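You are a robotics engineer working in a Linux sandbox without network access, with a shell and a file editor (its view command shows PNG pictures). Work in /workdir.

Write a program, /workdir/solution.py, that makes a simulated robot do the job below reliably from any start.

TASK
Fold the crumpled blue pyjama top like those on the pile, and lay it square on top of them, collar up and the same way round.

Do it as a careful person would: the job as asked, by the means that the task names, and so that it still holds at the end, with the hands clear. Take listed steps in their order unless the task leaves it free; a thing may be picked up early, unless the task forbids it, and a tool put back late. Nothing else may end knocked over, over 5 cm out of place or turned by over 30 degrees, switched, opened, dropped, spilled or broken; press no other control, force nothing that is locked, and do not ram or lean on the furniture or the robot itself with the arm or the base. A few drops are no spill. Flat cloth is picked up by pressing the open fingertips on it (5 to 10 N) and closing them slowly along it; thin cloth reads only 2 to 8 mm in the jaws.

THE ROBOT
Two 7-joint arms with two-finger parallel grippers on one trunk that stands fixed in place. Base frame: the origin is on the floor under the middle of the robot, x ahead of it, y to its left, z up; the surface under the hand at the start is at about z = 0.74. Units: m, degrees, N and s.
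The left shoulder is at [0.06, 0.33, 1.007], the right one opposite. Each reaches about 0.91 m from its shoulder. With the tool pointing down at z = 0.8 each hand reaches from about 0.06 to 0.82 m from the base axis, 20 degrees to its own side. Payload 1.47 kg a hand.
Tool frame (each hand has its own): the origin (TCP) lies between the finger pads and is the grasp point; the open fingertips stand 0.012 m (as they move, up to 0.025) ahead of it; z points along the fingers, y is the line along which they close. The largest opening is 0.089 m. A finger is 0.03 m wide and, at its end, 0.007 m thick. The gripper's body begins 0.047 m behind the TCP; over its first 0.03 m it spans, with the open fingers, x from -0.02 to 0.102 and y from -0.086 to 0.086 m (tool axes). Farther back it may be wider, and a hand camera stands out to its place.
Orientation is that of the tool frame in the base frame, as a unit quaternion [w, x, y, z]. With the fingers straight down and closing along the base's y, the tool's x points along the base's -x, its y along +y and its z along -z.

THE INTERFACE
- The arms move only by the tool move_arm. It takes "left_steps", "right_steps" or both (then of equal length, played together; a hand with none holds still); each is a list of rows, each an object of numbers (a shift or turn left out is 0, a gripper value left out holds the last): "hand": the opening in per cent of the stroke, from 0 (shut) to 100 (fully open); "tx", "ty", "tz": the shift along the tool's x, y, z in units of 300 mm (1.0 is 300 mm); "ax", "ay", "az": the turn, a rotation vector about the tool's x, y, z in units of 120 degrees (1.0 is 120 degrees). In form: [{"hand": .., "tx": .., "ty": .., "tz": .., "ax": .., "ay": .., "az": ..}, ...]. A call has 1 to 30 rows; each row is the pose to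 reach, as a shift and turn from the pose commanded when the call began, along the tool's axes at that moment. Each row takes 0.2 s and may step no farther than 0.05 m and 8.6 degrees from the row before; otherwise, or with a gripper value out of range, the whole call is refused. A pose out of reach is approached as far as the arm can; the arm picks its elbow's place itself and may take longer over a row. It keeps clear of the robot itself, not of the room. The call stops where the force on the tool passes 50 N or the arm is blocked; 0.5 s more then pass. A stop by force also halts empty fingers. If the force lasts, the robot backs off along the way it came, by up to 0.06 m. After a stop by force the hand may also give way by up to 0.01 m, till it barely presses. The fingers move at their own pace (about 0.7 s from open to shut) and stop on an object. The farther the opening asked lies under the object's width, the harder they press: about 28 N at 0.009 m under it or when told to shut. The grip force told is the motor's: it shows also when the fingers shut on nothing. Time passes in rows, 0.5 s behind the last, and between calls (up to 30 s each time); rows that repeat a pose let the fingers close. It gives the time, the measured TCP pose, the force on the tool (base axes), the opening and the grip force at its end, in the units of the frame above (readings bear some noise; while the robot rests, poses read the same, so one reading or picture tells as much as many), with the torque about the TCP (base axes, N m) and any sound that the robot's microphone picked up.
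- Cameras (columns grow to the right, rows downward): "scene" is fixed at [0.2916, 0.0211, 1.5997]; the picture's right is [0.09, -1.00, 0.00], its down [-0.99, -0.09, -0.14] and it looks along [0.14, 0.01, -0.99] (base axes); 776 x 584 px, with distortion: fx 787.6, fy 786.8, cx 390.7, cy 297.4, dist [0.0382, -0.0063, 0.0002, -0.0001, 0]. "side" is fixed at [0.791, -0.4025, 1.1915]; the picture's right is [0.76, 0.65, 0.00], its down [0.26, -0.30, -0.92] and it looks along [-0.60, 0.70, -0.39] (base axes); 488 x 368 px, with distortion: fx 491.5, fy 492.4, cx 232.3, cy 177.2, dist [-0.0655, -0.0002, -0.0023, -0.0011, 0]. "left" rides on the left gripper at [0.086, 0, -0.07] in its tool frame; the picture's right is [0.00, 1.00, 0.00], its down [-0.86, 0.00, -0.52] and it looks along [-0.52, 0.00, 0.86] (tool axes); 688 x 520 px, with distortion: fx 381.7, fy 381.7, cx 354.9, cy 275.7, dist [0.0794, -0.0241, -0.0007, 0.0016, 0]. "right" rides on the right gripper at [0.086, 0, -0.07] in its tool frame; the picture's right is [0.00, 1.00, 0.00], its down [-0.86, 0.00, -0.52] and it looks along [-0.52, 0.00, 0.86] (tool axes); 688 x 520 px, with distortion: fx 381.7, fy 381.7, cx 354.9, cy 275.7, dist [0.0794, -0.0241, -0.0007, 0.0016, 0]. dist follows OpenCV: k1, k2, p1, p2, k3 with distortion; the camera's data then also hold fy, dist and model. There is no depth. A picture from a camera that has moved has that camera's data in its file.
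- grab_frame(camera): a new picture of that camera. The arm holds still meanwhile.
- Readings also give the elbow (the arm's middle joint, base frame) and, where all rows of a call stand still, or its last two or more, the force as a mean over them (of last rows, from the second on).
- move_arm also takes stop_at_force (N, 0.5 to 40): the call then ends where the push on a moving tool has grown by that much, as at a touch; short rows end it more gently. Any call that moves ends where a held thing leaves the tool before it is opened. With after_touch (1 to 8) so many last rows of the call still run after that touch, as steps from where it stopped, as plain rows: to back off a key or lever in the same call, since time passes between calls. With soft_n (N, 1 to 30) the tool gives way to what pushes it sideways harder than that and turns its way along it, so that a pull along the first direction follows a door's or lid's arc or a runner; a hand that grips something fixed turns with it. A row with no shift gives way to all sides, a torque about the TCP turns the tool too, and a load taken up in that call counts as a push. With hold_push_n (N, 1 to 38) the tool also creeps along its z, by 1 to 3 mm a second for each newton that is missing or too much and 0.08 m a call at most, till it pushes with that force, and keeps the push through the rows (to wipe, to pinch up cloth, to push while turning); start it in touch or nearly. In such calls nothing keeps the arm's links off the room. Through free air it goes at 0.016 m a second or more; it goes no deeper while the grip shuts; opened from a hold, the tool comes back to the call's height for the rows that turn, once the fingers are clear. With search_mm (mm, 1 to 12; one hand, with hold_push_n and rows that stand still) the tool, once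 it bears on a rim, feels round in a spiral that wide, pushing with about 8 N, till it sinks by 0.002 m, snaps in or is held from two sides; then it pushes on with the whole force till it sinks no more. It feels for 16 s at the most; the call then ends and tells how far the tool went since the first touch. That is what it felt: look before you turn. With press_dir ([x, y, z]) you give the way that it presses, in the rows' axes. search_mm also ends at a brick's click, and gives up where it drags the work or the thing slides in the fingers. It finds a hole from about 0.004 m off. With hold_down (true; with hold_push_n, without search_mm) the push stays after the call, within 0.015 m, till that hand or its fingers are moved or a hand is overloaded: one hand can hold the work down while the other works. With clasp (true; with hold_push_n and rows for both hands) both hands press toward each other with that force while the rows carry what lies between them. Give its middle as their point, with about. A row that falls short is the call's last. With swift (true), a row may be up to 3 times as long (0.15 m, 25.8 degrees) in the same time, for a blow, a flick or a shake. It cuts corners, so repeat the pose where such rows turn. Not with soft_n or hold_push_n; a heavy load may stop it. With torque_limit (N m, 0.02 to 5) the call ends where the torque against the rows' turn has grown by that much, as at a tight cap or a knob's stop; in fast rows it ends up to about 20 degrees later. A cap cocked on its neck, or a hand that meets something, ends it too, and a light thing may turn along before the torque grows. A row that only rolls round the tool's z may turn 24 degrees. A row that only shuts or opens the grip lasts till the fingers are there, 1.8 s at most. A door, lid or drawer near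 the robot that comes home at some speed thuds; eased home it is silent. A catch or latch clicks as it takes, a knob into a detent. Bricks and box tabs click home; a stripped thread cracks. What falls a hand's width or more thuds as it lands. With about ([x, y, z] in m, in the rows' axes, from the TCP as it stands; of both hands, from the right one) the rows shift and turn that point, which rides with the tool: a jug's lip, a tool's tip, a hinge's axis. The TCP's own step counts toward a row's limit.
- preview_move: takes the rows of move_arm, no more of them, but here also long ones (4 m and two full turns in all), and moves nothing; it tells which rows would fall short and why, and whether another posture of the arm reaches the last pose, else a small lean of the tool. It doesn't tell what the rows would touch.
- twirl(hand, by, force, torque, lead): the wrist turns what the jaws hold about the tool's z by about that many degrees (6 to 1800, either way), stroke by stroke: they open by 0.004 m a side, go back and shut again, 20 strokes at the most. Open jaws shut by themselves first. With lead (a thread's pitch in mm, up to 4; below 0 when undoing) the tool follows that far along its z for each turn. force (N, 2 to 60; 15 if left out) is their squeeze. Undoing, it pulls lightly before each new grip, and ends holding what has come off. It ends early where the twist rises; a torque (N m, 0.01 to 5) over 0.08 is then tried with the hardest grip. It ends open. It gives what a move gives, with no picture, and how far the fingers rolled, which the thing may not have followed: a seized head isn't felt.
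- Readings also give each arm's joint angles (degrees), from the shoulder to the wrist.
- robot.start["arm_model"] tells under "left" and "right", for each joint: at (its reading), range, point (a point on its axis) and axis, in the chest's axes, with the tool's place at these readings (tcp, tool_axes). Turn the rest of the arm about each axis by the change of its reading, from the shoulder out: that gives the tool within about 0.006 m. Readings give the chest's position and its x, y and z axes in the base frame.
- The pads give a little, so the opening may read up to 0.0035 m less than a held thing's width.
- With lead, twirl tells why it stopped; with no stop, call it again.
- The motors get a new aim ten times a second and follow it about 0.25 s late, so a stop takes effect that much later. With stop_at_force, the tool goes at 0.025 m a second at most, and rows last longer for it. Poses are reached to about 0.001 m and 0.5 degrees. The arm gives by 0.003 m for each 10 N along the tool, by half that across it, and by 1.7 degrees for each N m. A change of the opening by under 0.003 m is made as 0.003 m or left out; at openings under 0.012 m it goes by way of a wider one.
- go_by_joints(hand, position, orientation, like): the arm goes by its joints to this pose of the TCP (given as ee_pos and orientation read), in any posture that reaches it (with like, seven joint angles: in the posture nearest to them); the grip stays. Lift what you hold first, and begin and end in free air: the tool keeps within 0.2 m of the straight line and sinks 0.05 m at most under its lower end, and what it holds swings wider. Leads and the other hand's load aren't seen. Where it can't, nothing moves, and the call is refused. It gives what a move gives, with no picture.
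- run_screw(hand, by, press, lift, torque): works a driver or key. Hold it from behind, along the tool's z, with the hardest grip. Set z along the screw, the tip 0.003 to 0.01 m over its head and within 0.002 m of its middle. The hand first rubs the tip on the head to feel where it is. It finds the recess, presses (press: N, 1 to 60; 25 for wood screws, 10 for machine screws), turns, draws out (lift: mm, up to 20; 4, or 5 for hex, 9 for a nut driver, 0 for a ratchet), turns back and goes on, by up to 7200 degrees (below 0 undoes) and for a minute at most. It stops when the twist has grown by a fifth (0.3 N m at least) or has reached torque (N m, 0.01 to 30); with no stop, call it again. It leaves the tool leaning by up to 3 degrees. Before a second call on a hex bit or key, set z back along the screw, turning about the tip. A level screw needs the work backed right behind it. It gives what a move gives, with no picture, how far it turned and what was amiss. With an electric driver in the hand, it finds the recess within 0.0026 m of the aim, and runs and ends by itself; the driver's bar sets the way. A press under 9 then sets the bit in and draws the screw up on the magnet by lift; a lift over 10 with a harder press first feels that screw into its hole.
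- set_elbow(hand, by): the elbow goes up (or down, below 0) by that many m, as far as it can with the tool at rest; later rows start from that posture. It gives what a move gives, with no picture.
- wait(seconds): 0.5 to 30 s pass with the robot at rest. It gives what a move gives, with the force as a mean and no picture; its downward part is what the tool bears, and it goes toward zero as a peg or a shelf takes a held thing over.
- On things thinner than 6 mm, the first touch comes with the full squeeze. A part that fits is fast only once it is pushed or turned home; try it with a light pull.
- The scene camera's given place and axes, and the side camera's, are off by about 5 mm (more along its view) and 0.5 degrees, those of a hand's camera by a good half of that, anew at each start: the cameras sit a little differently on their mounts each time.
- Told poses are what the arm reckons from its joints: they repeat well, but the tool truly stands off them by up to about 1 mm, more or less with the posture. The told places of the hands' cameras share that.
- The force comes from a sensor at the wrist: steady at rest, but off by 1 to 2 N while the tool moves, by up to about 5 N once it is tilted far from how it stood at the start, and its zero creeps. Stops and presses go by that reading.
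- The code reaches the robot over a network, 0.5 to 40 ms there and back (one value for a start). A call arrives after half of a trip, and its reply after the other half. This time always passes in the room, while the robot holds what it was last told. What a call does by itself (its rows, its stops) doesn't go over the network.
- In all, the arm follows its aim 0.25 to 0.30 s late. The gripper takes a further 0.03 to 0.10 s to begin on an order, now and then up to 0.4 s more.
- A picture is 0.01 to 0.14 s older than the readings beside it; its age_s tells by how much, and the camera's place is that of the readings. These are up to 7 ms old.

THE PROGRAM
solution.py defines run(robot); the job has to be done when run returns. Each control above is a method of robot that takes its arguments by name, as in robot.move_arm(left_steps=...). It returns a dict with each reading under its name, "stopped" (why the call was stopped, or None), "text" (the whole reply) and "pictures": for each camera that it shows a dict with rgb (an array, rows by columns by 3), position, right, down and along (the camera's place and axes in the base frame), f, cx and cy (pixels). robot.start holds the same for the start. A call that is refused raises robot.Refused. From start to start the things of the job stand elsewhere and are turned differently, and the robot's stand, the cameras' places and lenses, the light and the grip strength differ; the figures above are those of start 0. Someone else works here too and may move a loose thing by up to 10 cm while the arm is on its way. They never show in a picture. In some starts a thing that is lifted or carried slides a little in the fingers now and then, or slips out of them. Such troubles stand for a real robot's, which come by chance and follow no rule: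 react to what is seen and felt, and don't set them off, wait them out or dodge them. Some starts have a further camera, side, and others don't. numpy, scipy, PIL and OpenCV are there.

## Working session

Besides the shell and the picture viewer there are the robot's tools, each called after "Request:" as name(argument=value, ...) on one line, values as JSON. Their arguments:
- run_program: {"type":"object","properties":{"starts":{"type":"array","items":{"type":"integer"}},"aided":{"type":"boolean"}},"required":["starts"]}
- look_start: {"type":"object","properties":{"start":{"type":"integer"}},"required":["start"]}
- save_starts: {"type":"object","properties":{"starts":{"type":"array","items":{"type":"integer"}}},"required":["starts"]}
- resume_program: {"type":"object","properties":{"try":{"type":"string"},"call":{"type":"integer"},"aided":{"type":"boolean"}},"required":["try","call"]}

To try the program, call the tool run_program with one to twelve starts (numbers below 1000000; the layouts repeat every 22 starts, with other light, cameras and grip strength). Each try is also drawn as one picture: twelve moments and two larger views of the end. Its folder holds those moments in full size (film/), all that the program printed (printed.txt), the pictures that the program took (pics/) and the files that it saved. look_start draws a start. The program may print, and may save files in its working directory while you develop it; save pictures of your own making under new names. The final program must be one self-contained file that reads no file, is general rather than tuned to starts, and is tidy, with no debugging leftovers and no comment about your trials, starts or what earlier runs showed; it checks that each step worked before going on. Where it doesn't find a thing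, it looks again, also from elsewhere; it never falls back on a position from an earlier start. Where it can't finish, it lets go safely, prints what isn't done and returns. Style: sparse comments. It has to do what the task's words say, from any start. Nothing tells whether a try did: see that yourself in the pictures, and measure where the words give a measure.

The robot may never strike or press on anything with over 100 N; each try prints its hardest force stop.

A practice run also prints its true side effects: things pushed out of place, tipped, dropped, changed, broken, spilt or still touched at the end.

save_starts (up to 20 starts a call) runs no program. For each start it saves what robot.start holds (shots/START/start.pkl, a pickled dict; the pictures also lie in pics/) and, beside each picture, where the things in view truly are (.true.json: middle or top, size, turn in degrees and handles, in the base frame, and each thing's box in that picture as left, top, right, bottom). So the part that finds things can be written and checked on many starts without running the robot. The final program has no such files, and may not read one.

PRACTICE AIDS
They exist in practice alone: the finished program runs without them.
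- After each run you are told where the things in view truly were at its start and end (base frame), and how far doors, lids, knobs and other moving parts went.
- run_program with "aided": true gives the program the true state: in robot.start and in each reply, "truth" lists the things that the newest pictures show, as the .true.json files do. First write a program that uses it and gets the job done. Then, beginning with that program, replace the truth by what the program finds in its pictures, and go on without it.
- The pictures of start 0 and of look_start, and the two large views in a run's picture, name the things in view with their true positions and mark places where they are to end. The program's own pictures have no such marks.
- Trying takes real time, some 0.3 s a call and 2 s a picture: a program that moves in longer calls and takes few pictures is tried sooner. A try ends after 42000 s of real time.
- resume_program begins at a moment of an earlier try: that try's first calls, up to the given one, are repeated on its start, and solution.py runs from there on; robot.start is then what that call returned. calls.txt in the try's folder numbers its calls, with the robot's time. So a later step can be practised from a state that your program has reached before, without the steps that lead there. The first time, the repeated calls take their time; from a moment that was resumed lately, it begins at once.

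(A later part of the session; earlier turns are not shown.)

View /workdir/view/all_scene.png

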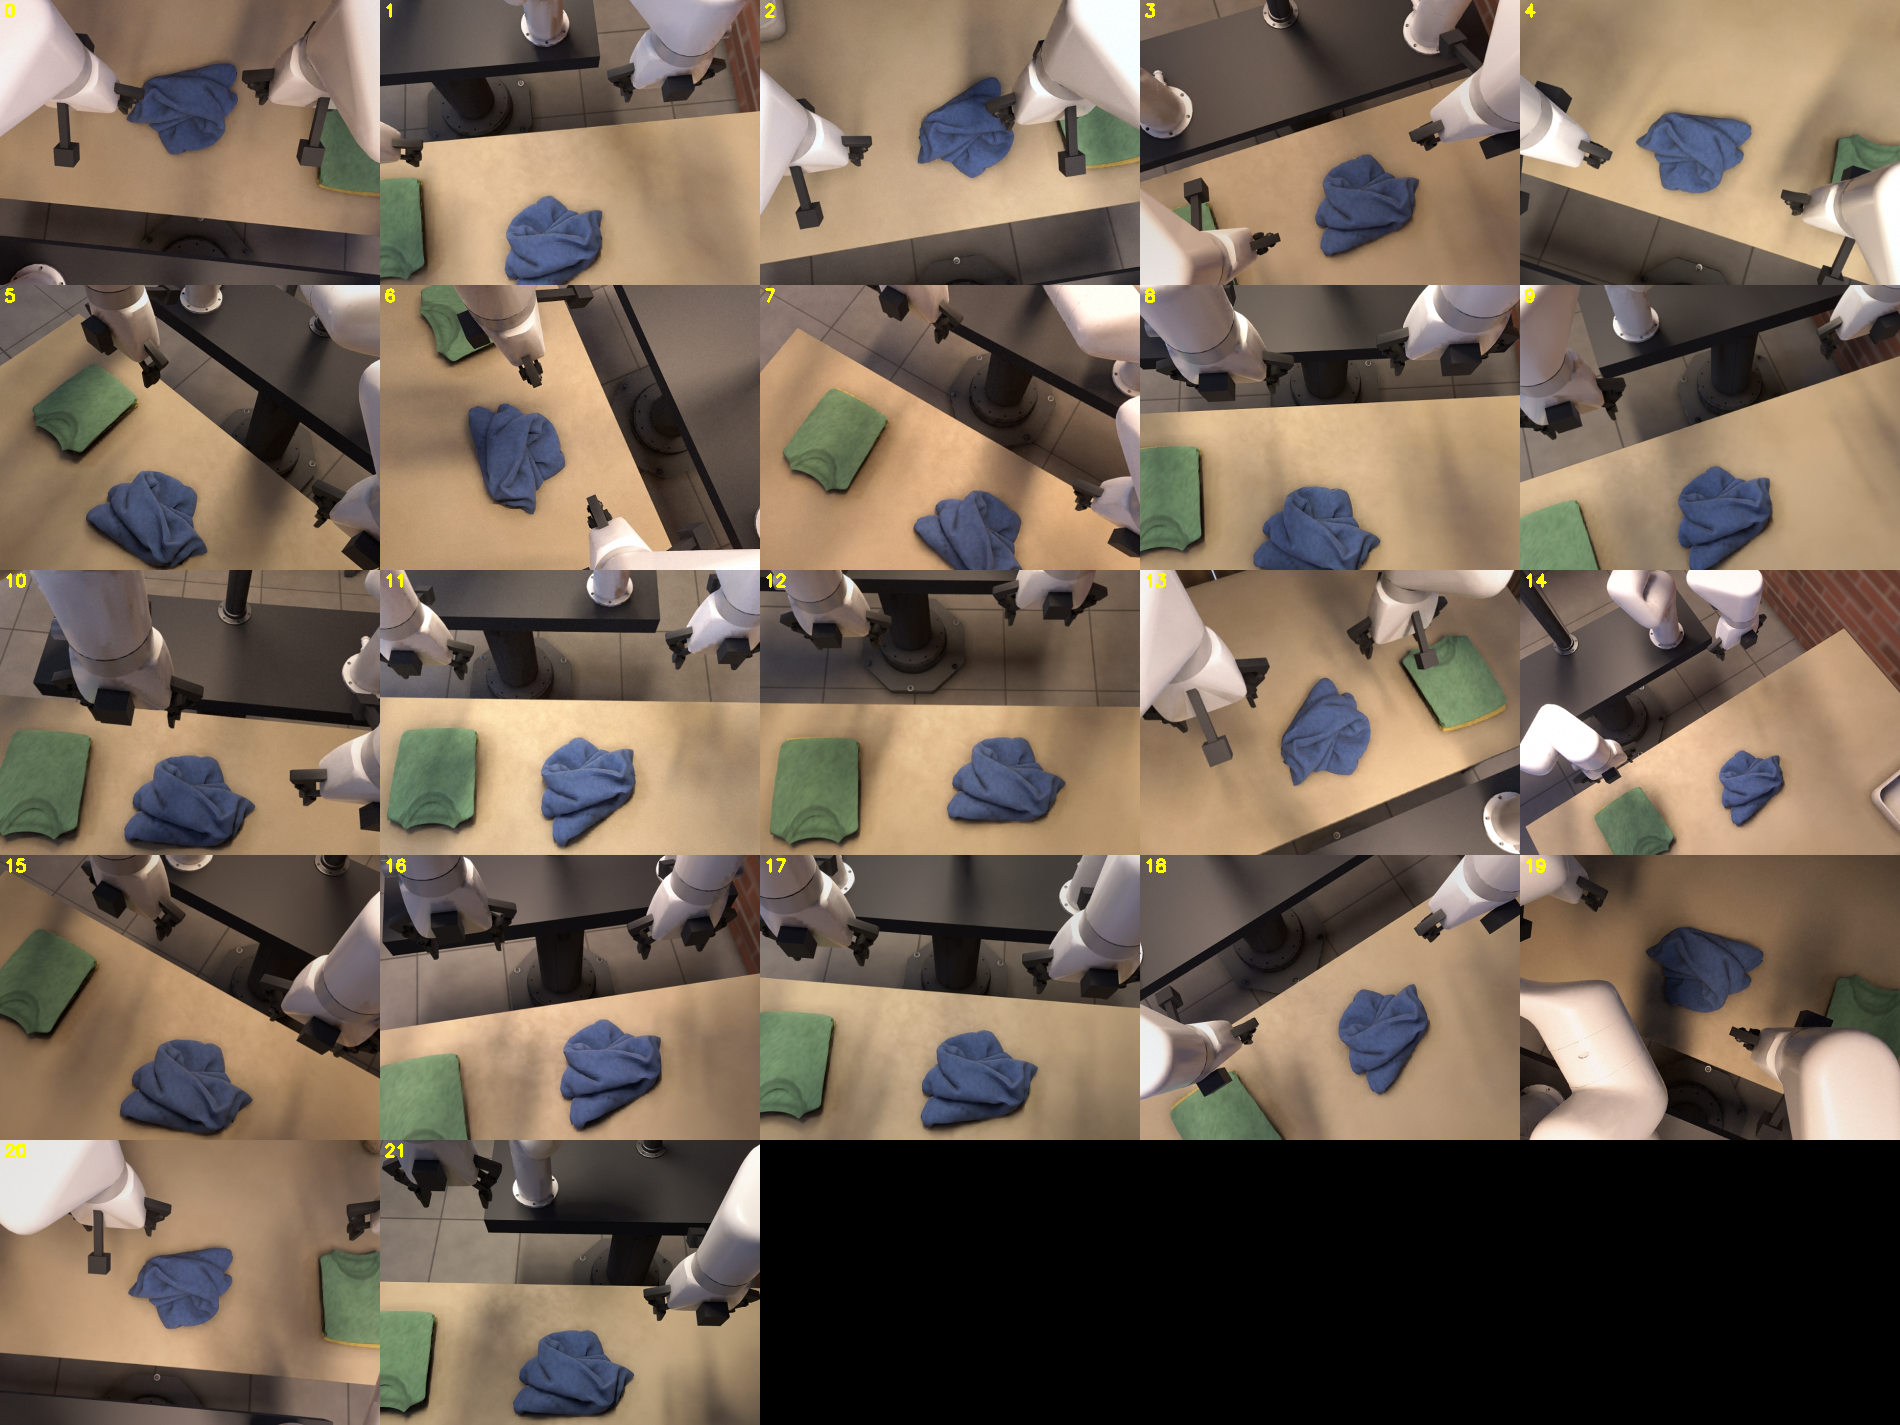

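View /workdir/view/all_right.png

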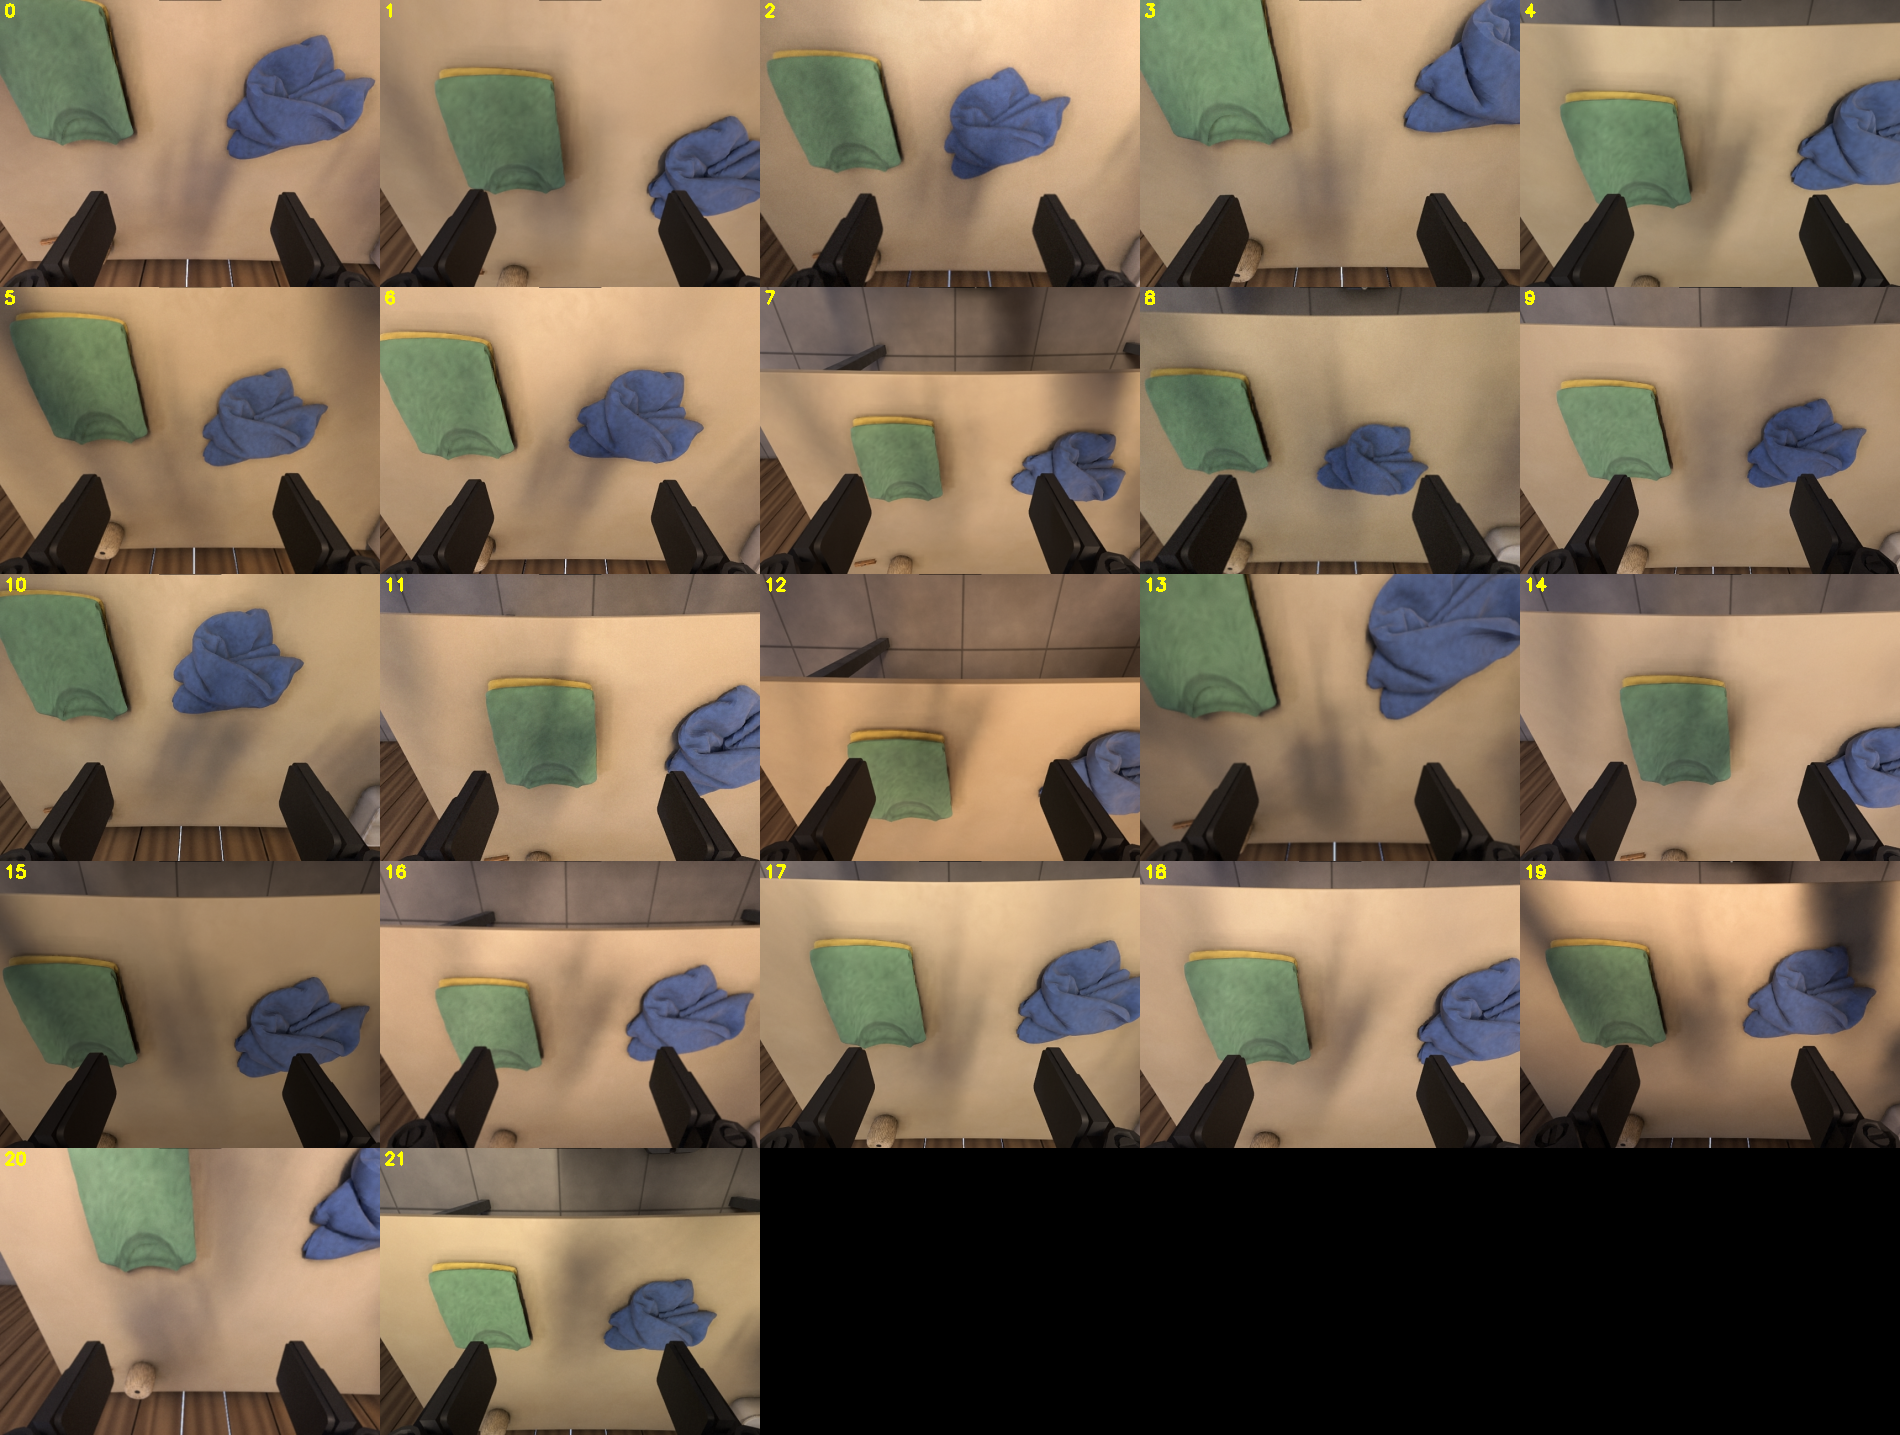

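View /workdir/view/all_left.png

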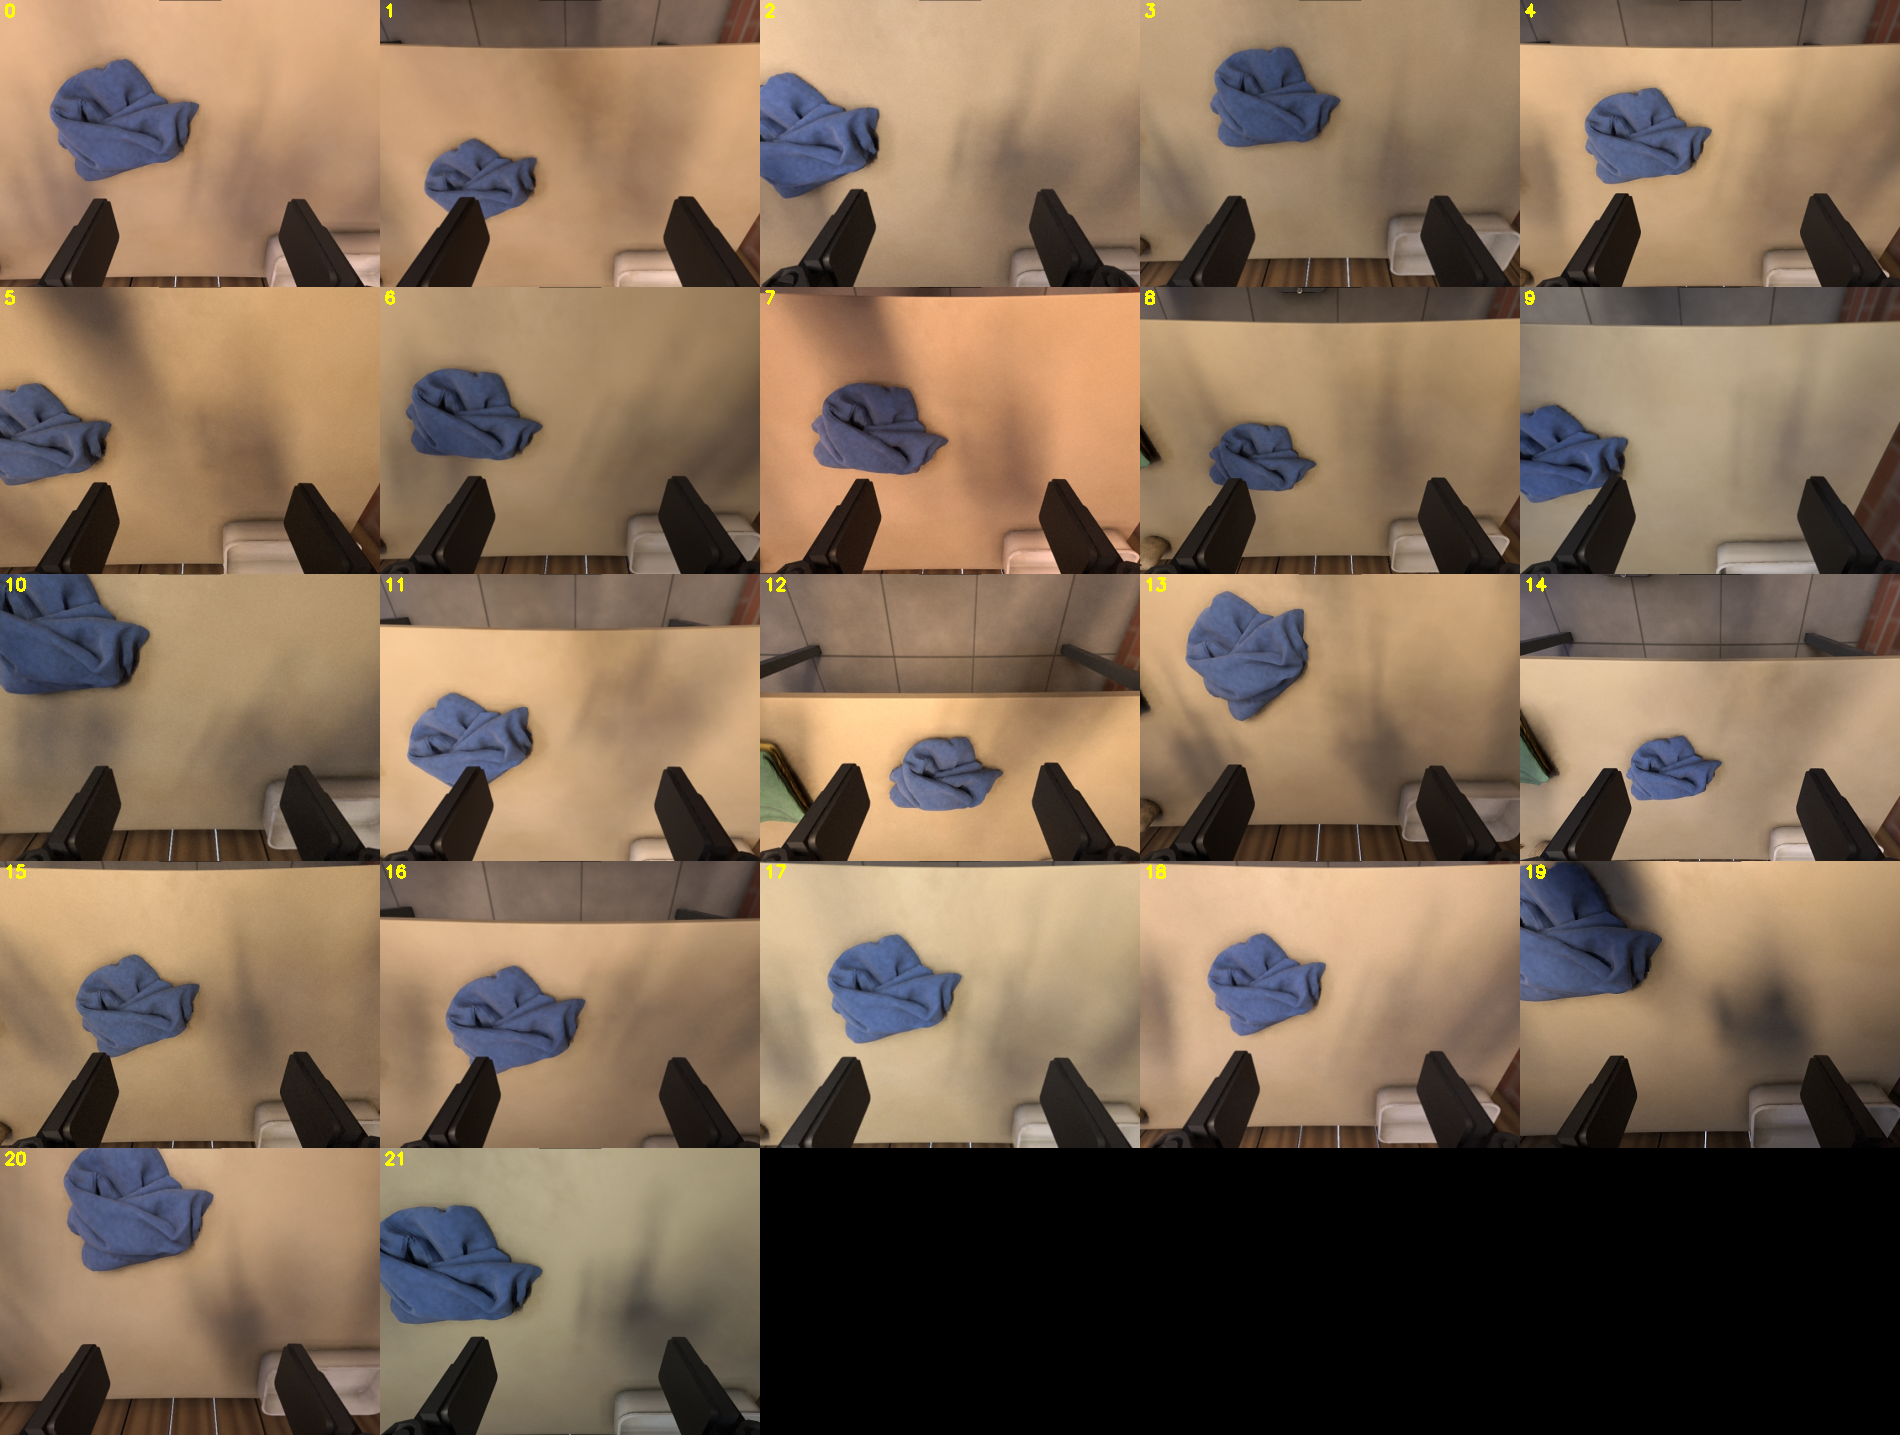

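```bash
cd /workdir; python3 -c "
import pickle,json,sys,glob,numpy as np
for i in range(22):
    s=pickle.load(open(f'shots/{i}/start.pkl','rb'))
    T={}
    for f in glob.glob(f'shots/{i}/pics/*.true.json'):
        for t in json.load(open(f))['things']: T[t['name']]=t
    b=T['blue pyjama top'];c=np.array(b['centre']);n=np.array(b['neck'])-c
    y=np.array(T['folded yellow pyjama top']['centre'])
    print(i,'rel pile',(c-y)[:2].round(3),'ang',round(np.degrees(np.arctan2(n[1],n[0]))),round(np.hypot(*n[:2]),3),s['left_ee_pos'],s['right_ee_pos'],s['left_orientation'],s['right_orientation'],s['left_joint angles'],s['right_joint angles'])
"
```

```text
0 rel pile [0.045 0.378] ang 92 0.115 [0.4225, 0.1883, 1.0206] [0.4502, -0.109, 1.0499] [0.0, -0.001, 1.0, -0.001] [0.0, 0.001, 1.0, 0.0] [83.0, -30.0, -50.7, 124.7, -23.4, 76.5, -137.8] [29.8, -6.0, -0.2, 109.9, 0.0, 76.2, -150.4]
1 rel pile [0.077 0.368] ang 104 0.115 [0.3961, 0.504, 1.0573] [0.4598, 0.0497, 1.0126] [0.0, 0.0, 1.0, 0.0] [0.001, -0.001, 1.0, -0.001] [-51.9, -21.1, 20.4, 121.7, 7.4, 78.4, 145.7] [39.5, 14.7, 4.8, 91.0, -1.4, 74.4, -135.7]
2 rel pile [0.024 0.29 ] ang 100 0.115 [0.4297, 0.1716, 1.0031] [0.4346, -0.1586, 1.0547] [0.0, 0.0, 1.0, 0.0] [0.001, -0.001, 1.0, -0.001] [39.0, -14.7, -14.4, 125.8, -3.9, 68.5, -153.5] [85.6, -22.8, -50.9, 115.6, -17.9, 79.7, -139.7]
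3 rel pile [0.009 0.407] ang 79 0.115 [0.3535, 0.1693, 1.0951] [0.417, -0.2003, 1.0191] [0.0, -0.001, 1.0, -0.001] [0.0, 0.0, 1.0, 0.0] [52.7, -29.3, -17.7, 121.8, -8.5, 86.4, -142.2] [80.0, -31.6, -48.8, 126.4, -23.9, 76.8, -138.5]
4 rel pile [-0.028  0.401] ang 85 0.115 [0.4016, 0.2297, 1.0579] [0.4288, -0.1746, 1.0075] [0.0, 0.0, 1.0, 0.0] [-0.001, 0.001, 1.0, -0.001] [36.5, -25.1, -16.1, 125.2, -6.9, 79.2, -156.9] [82.3, -24.9, -51.0, 124.6, -20.1, 72.9, -139.7]
5 rel pile [0.079 0.318] ang 88 0.114 [0.4942, 0.3484, 1.0389] [0.5076, -0.0801, 1.0699] [0.0, 0.001, 1.0, 0.0] [0.0, 0.0, 1.0, 0.0] [71.3, 67.1, -119.0, 108.9, 57.5, 107.2, 131.3] [8.4, 7.2, 22.5, 92.0, -2.8, 81.4, -148.8]
6 rel pile [0.039 0.332] ang 69 0.115 [0.4297, 0.1718, 1.0664] [0.437, -0.1528, 1.0504] [0.0, 0.0, 1.0, 0.0] [0.001, 0.001, 1.0, 0.0] [39.4, -15.5, -14.0, 116.2, -3.8, 78.9, -153.5] [86.3, -21.7, -51.6, 115.6, -17.3, 78.6, -139.7]
7 rel pile [0.022 0.4  ] ang 67 0.115 [0.4995, 0.3356, 1.038] [0.3798, -0.0951, 1.0774] [0.0, 0.001, 1.0, 0.0] [0.0, 0.0, 1.0, 0.001] [72.9, 65.9, -117.9, 108.2, 57.1, 106.2, 133.8] [48.2, -16.2, -10.1, 115.2, -2.8, 80.7, -141.1]
8 rel pile [0.095 0.33 ] ang 67 0.116 [0.3621, 0.149, 1.1041] [0.3706, -0.1266, 1.0788] [-0.001, 0.0, 1.0, 0.0] [0.0, 0.001, 1.0, 0.0] [60.6, -26.4, -22.3, 117.4, -9.7, 87.3, -139.1] [61.0, -22.8, -22.3, 119.1, -8.6, 82.2, -138.5]
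9 rel pile [0.036 0.378] ang 92 0.115 [0.4625, 0.0142, 1.03] [0.4624, -0.4758, 1.0638] [0.001, 0.0, 1.0, 0.0] [0.001, 0.0, 1.0, 0.0] [26.0, 6.5, 12.9, 99.0, -1.5, 74.6, -140.8] [-66.4, -13.8, 41.1, 111.6, 9.2, 79.0, 152.1]
10 rel pile [0.013 0.305] ang 80 0.115 [0.438, 0.1501, 1.0392] [0.3685, -0.1324, 1.094] [0.0, 0.0, 1.0, 0.0] [0.0, 0.001, 1.0, 0.0] [40.1, -12.1, -13.3, 117.5, -2.8, 74.3, -152.1] [59.2, -23.2, -20.9, 117.1, -8.1, 84.8, -139.3]
11 rel pile [0.016 0.336] ang 113 0.115 [0.4429, 0.4631, 1.021] [0.4627, -0.0112, 1.0071] [0.0, 0.001, 1.0, 0.0] [0.0, 0.0, 1.0, 0.0] [-26.1, -14.1, 6.2, 122.6, 1.5, 71.4, 159.4] [29.3, 7.2, 9.7, 101.8, -1.3, 71.2, -140.7]
12 rel pile [-0.015  0.405] ang 76 0.115 [0.4277, 0.3156, 1.0277] [0.4626, -0.0128, 0.9974] [0.0, 0.001, 1.0, -0.001] [0.0, 0.0, 1.0, 0.0] [47.0, -27.9, -36.8, 127.6, -16.8, 76.0, -162.4] [29.1, 7.3, 9.7, 103.3, -1.3, 69.6, -140.8]
13 rel pile [-0.003  0.335] ang 114 0.115 [0.3691, 0.131, 1.103] [0.427, -0.1787, 1.0052] [0.0, 0.0, 1.0, 0.0] [0.0, 0.0, 1.0, 0.0] [60.8, -23.0, -21.9, 115.3, -8.4, 86.2, -138.9] [82.0, -26.1, -50.9, 125.5, -20.9, 72.8, -139.4]
14 rel pile [0.083 0.387] ang 83 0.115 [0.3783, 0.389, 1.103] [0.4602, -0.0511, 1.0142] [0.0, 0.0, 1.0, 0.0] [0.0, 0.001, 1.0, 0.0] [-38.8, -32.0, 20.0, 121.8, 10.4, 88.6, 158.1] [23.5, 2.1, 11.6, 106.8, -0.4, 71.2, -144.7]
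15 rel pile [0.035 0.402] ang 97 0.115 [0.4508, 0.1059, 1.0497] [0.4154, -0.2039, 1.0259] [0.0, 0.0, 1.0, 0.0] [0.0, 0.0, 1.0, 0.0] [27.4, -5.7, 2.3, 109.7, 0.2, 76.0, -150.4] [79.6, -32.4, -48.2, 125.8, -24.1, 78.3, -138.5]
16 rel pile [-0.024  0.394] ang 97 0.115 [0.4418, 0.1381, 0.9988] [0.4192, -0.1964, 1.0529] [0.0, 0.0, 1.0, 0.0] [0.0, 0.001, 1.0, 0.0] [40.0, -9.4, -12.6, 121.6, -2.2, 67.6, -151.5] [81.2, -30.9, -47.6, 120.7, -22.6, 81.9, -138.6]
17 rel pile [0.003 0.402] ang 91 0.115 [0.4517, 0.2055, 1.0487] [0.4349, -0.1598, 1.0611] [0.0, 0.001, 1.0, 0.0] [0.001, 0.001, 1.0, 0.0] [70.0, -19.7, -44.7, 117.0, -14.1, 77.7, -150.0] [85.5, -23.0, -50.6, 114.7, -17.8, 80.7, -139.7]
18 rel pile [0.014 0.416] ang 98 0.115 [0.4552, 0.2459, 1.0891] [0.4293, -0.1734, 1.0213] [0.0, -0.001, 1.0, 0.0] [0.001, 0.0, 1.0, 0.0] [63.5, -20.7, -42.2, 111.5, -13.8, 84.3, -155.4] [82.3, -25.1, -50.2, 122.7, -19.8, 74.9, -139.7]
19 rel pile [0.001 0.383] ang 80 0.115 [0.4985, 0.3385, 1.0231] [0.3862, -0.0641, 1.0611] [0.0, 0.001, 1.0, 0.0] [0.002, 0.0, 1.0, 0.0] [73.4, 67.1, -117.0, 110.5, 58.1, 104.8, 133.0] [37.5, -11.5, 1.5, 113.7, 0.2, 77.6, -141.0]
20 rel pile [-0.001  0.411] ang 88 0.114 [0.4627, -0.0057, 1.0746] [0.4799, -0.4234, 1.0826] [0.0, 0.0, 1.0, 0.0] [0.0, 0.0, 1.0, 0.0] [30.3, 9.4, 10.6, 88.1, -1.7, 82.8, -139.0] [-68.0, -15.1, 48.3, 107.8, 11.3, 82.5, 157.7]
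21 rel pile [0.029 0.398] ang 78 0.114 [0.5158, -0.0253, 0.9968] [0.3598, -0.4128, 1.0915] [0.0, 0.0, 1.0, 0.0] [0.0, 0.002, 1.0, 0.0] [26.4, 20.9, 14.4, 85.5, -5.3, 74.3, -138.7] [-63.2, -40.5, 31.5, 124.9, 19.9, 91.0, 142.5]
```

```bash
cd /workdir; cat > dev/base.py <<'E'
import math
import time

import cv2
import numpy as np
from scipy.spatial.transform import Rotation as Rot

TABLE = 0.74
DOWN = np.diag([-1.0, 1.0, -1.0])


def rz(deg):
    return Rot.from_euler('z', deg, degrees=True).as_matrix()


def ry(deg):
    return Rot.from_euler('y', deg, degrees=True).as_matrix()


def rx(deg):
    return Rot.from_euler('x', deg, degrees=True).as_matrix()


def ori(yaw=0, pitch=0, roll=0):
    # pitch>0: fingers lean forward (along yaw direction)
    return rz(yaw) @ ry(-pitch) @ rx(roll) @ DOWN


class Bot:
    def __init__(self, robot):
        self.r = robot
        self.s = robot.start
        self.t0 = time.time()

    def pose(self, h):
        w, x, y, z = self.s[h + '_orientation']
        return np.array(self.s[h + '_ee_pos']), Rot.from_quat([x, y, z, w]).as_matrix()

    def log(self, tag=''):
        s = self.s
        print(f"[{s['time_s']:.1f}s real {time.time()-self.t0:.0f}] {tag} stop={s['stopped']}")
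        for h in ('left', 'right'):
            print('    ', h, s[h + '_ee_pos'], 'F', s[h + '_ft_force'], 'gap', s[h + '_finger_gap'], s[h + '_finger_force'], 'q', s[h + '_joint angles'])
        for t in s.get('truth', []) or []:
            if 'blue' in t['name']:
                print('    ', t)

    def rows(self, h, path):
        p0, R0 = self.pose(h)
        out = []
        for p, R, g in path:
            t = R0.T @ (p - p0) / 0.3
            a = Rot.from_matrix(R0.T @ R).as_rotvec(degrees=True) / 120
            row = dict(tx=t[0], ty=t[1], tz=t[2], ax=a[0], ay=a[1], az=a[2])
            row = {k: float(v) for k, v in row.items()}
            if g is not None:
                row['hand'] = float(g)
            out.append(row)
        return out

    def go(self, step=0.045, turn=8.0, tag='', **kw):
        """left=/right=: list of waypoints (p, R, grip); None keeps."""
        ways = {h: kw.pop(h) for h in ('left', 'right') if h in kw}
        ways = {h: (w if isinstance(w, list) else [w]) for h, w in ways.items()}
        cur = {h: self.pose(h) for h in ways}
        paths = {h: [] for h in ways}
        for i in range(max(map(len, ways.values()))):
            seg = {}
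            n = 1
            for h, w in ways.items():
                e = tuple(w[min(i, len(w) - 1)]) + (None, None)
                p = cur[h][0] if e[0] is None else np.array(e[0], float)
                R = cur[h][1] if e[1] is None else e[1]
                rv = Rot.from_matrix(cur[h][1].T @ R).as_rotvec()
                n = max(n, math.ceil(np.linalg.norm(p - cur[h][0]) / step), math.ceil(np.degrees(np.linalg.norm(rv)) / turn))
                seg[h] = p, R, rv, e[2]
            for h, (p, R, rv, g) in seg.items():
                for k in range(1, n + 1):
                    paths[h].append((cur[h][0] + (p - cur[h][0]) * k / n, cur[h][1] @ Rot.from_rotvec(rv * k / n).as_matrix(), g))
                cur[h] = p, R
        n = len(next(iter(paths.values())))
        for i in range(0, n, 30):
            self.s = self.r.move_arm(**{h + '_steps': self.rows(h, p[i:i + 30]) for h, p in paths.items()}, **kw)
            self.log(tag)
            if self.s['stopped']:
                break
        return self.s

    def raw(self, tag='', **kw):
        self.s = self.r.move_arm(**kw)
        self.log(tag)
        return self.s

    def pic(self, cam):
        s = self.r.grab_frame(camera=cam)
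        for t in s.get('truth', []) or []:
            if 'blue' in t['name']:
                print('   pic', cam, t)
        return s['pictures'][cam]
E
cat > dev/e1.py <<'E'


def run(robot):
    b = Bot(robot)
    print(robot.start['truth'])
    b.go(left=([0.42, 0.25, 1.20], ori(0, -25)), right=([0.42, -0.3, 1.20], ori(0, -25)), tag='survey')
    print(b.s['text'], list(b.s), list(b.s['pictures']))
    b.pic('left'); b.pic('right'); b.pic('scene')
    b.go(left=[([0.49, 0.15, 0.85], ori(0, 0), 50), ([0.49, 0.15, 0.80], None, 50)], tag='over')
    b.go(left=([0.49, 0.15, 0.745],), stop_at_force=5, tag='touch')
    print(b.s['text'])
    b.raw(left_steps=[dict(hand=h) for h in (50, 40, 30, 20, 10, 0, 0, 0)], hold_push_n=6, tag='pinch')
    print(b.s['text'])
    b.pic('left')
    b.go(left=([0.49, 0.1, 1.25],), tag='lift')
    b.pic('side'); b.pic('scene')
    b.go(right=([0.45, -0.3, 1.0], ori(90, 55)), tag='look')
    b.pic('right')
E
cat dev/base.py dev/e1.py > solution.py
```

```text
(no output)
```

Request:
run_program(starts=[0], aided=true)

```text
start 0: the program ran to its end; ended at 18 s after 13 calls; force stops 0; side effects: pj top is still touched; picture: runs/003_start0/film.png
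truly, at the start (base frame, m): blue pyjama top middle [0.495, 0.055, 0.766], its own corners (two of the hem, then the upper outer ends) [[0.513, 0.049, 0.741], [0.477, 0.105, 0.741], [0.453, 0.141, 0.745], [0.564, -0.016, 0.741]], the middle of its top edge [0.49, 0.17, 0.741], 24% lying open; folded green pyjama top middle [0.451, -0.315, 0.771], turned -89.0 degrees; folded yellow pyjama top middle [0.45, -0.323, 0.75], turned -91.0 degrees
truly, at the end (base frame, m): blue pyjama top middle [0.504, 0.094, 1.067], its own corners (two of the hem, then the upper outer ends) [[0.536, 0.083, 0.86], [0.493, 0.13, 0.874], [0.45, 0.131, 1.073], [0.573, 0.129, 1.02]], the middle of its top edge [0.494, 0.105, 1.214], 11% lying open; folded green pyjama top middle [0.451, -0.315, 0.771], turned -89.0 degrees; folded yellow pyjama top middle [0.45, -0.323, 0.75], turned -91.0 degrees
 0.087, 0.745], [0.409, -0.003, 0.761]], 'top_z': 0.805, 'own_corners': [[0.513, 0.049, 0.741], [0.476, 0.105, 0.741], [0.454, 0.139, 0.741], [0.564, -0.016, 0.741]], 'lies_open': 0.24, 'neck': [0.493, 0.159, 0.741]}
[13.2s real 294] lift stop=None
     left [0.4904, 0.0983, 1.2462] F [0.1, -0.2, -0.7] gap 0.0044 28.0 q [176.2, -29.3, -110.9, 41.2, -33.1, 123.1, -136.7]
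     right [0.4201, -0.3, 1.2001] F [0.4, 0.1, 0.0] gap 0.0888 0.0 q [-0.4, 6.8, 4.3, 68.1, 1.7, 130.2, -175.0]
     {'name': 'blue pyjama top', 'centre': [0.503, 0.094, 1.067], 'corners': [[0.575, 0.062, 0.977], [0.499, 0.158, 0.953], [0.43, 0.084, 1.077], [0.464, 0.016, 0.899]], 'top_z': 1.253, 'own_corners': [[0.535, 0.079, 0.859], [0.492, 0.132, 0.874], [0.451, 0.132, 1.072], [0.573, 0.13, 1.02]], 'lies_open': 0.11, 'neck': [0.494, 0.105, 1.213]}
   pic side {'name': 'blue pyjama top', 'centre': [0.503, 0.094, 1.067], 'corners': [[0.575, 0.062, 0.977], [0.499, 0.159, 0.954], [0.43, 0.084, 1.077], [0.465, 0.016, 0.899]], 'top_z': 1.253, 'own_corners': [[0.536, 0.079, 0.859], [0.492, 0.133, 0.874], [0.451, 0.132, 1.072], [0.573, 0.13, 1.02]], 'lies_open': 0.11, 'neck': [0.494, 0.105, 1.213]}
   pic scene {'name': 'blue pyjama top', 'centre': [0.503, 0.094, 1.067], 'corners': [[0.575, 0.062, 0.977], [0.499, 0.16, 0.954], [0.431, 0.083, 1.077], [0.466, 0.017, 0.899]], 'top_z': 1.253, 'own_corners': [[0.537, 0.081, 0.859], [0.493, 0.134, 0.875], [0.451, 0.132, 1.072], [0.574, 0.13, 1.02]], 'lies_open': 0.11, 'neck': [0.494, 0.105, 1.213]}
[17.8s real 393] look stop=None
     left [0.4908, 0.0989, 1.247] F [0.4, 0.5, -0.7] gap 0.0044 27.4 q [176.1, -29.2, -110.8, 41.2, -33.0, 123.0, -136.7]
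     right [0.4413, -0.2997, 1.0592] F [0.0, -0.5, -0.3] gap 0.0888 0.1 q [-56.6, 117.7, 150.7, 119.5, -66.3, 122.7, -175.3]
     {'name': 'blue pyjama top', 'centre': [0.504, 0.094, 1.067], 'corners': [[0.581, 0.117, 1.011], [0.487, 0.159, 0.964], [0.435, 0.051, 1.057], [0.509, 0.022, 0.899]], 'top_z': 1.254, 'own_corners': [[0.536, 0.083, 0.86], [0.493, 0.13, 0.874], [0.45, 0.131, 1.073], [0.573, 0.128, 1.02]], 'lies_open': 0.11, 'neck': [0.494, 0.105, 1.214]}
   pic right {'name': 'blue pyjama top', 'centre': [0.504, 0.094, 1.067], 'corners': [[0.581, 0.117, 1.011], [0.487, 0.159, 0.964], [0.435, 0.051, 1.057], [0.509, 0.022, 0.899]], 'top_z': 1.254, 'own_corners': [[0.536, 0.083, 0.86], [0.493, 0.13, 0.874], [0.45, 0.131, 1.073], [0.573, 0.129, 1.02]], 'lies_open': 0.11, 'neck': [0.494, 0.105, 1.214]}
```

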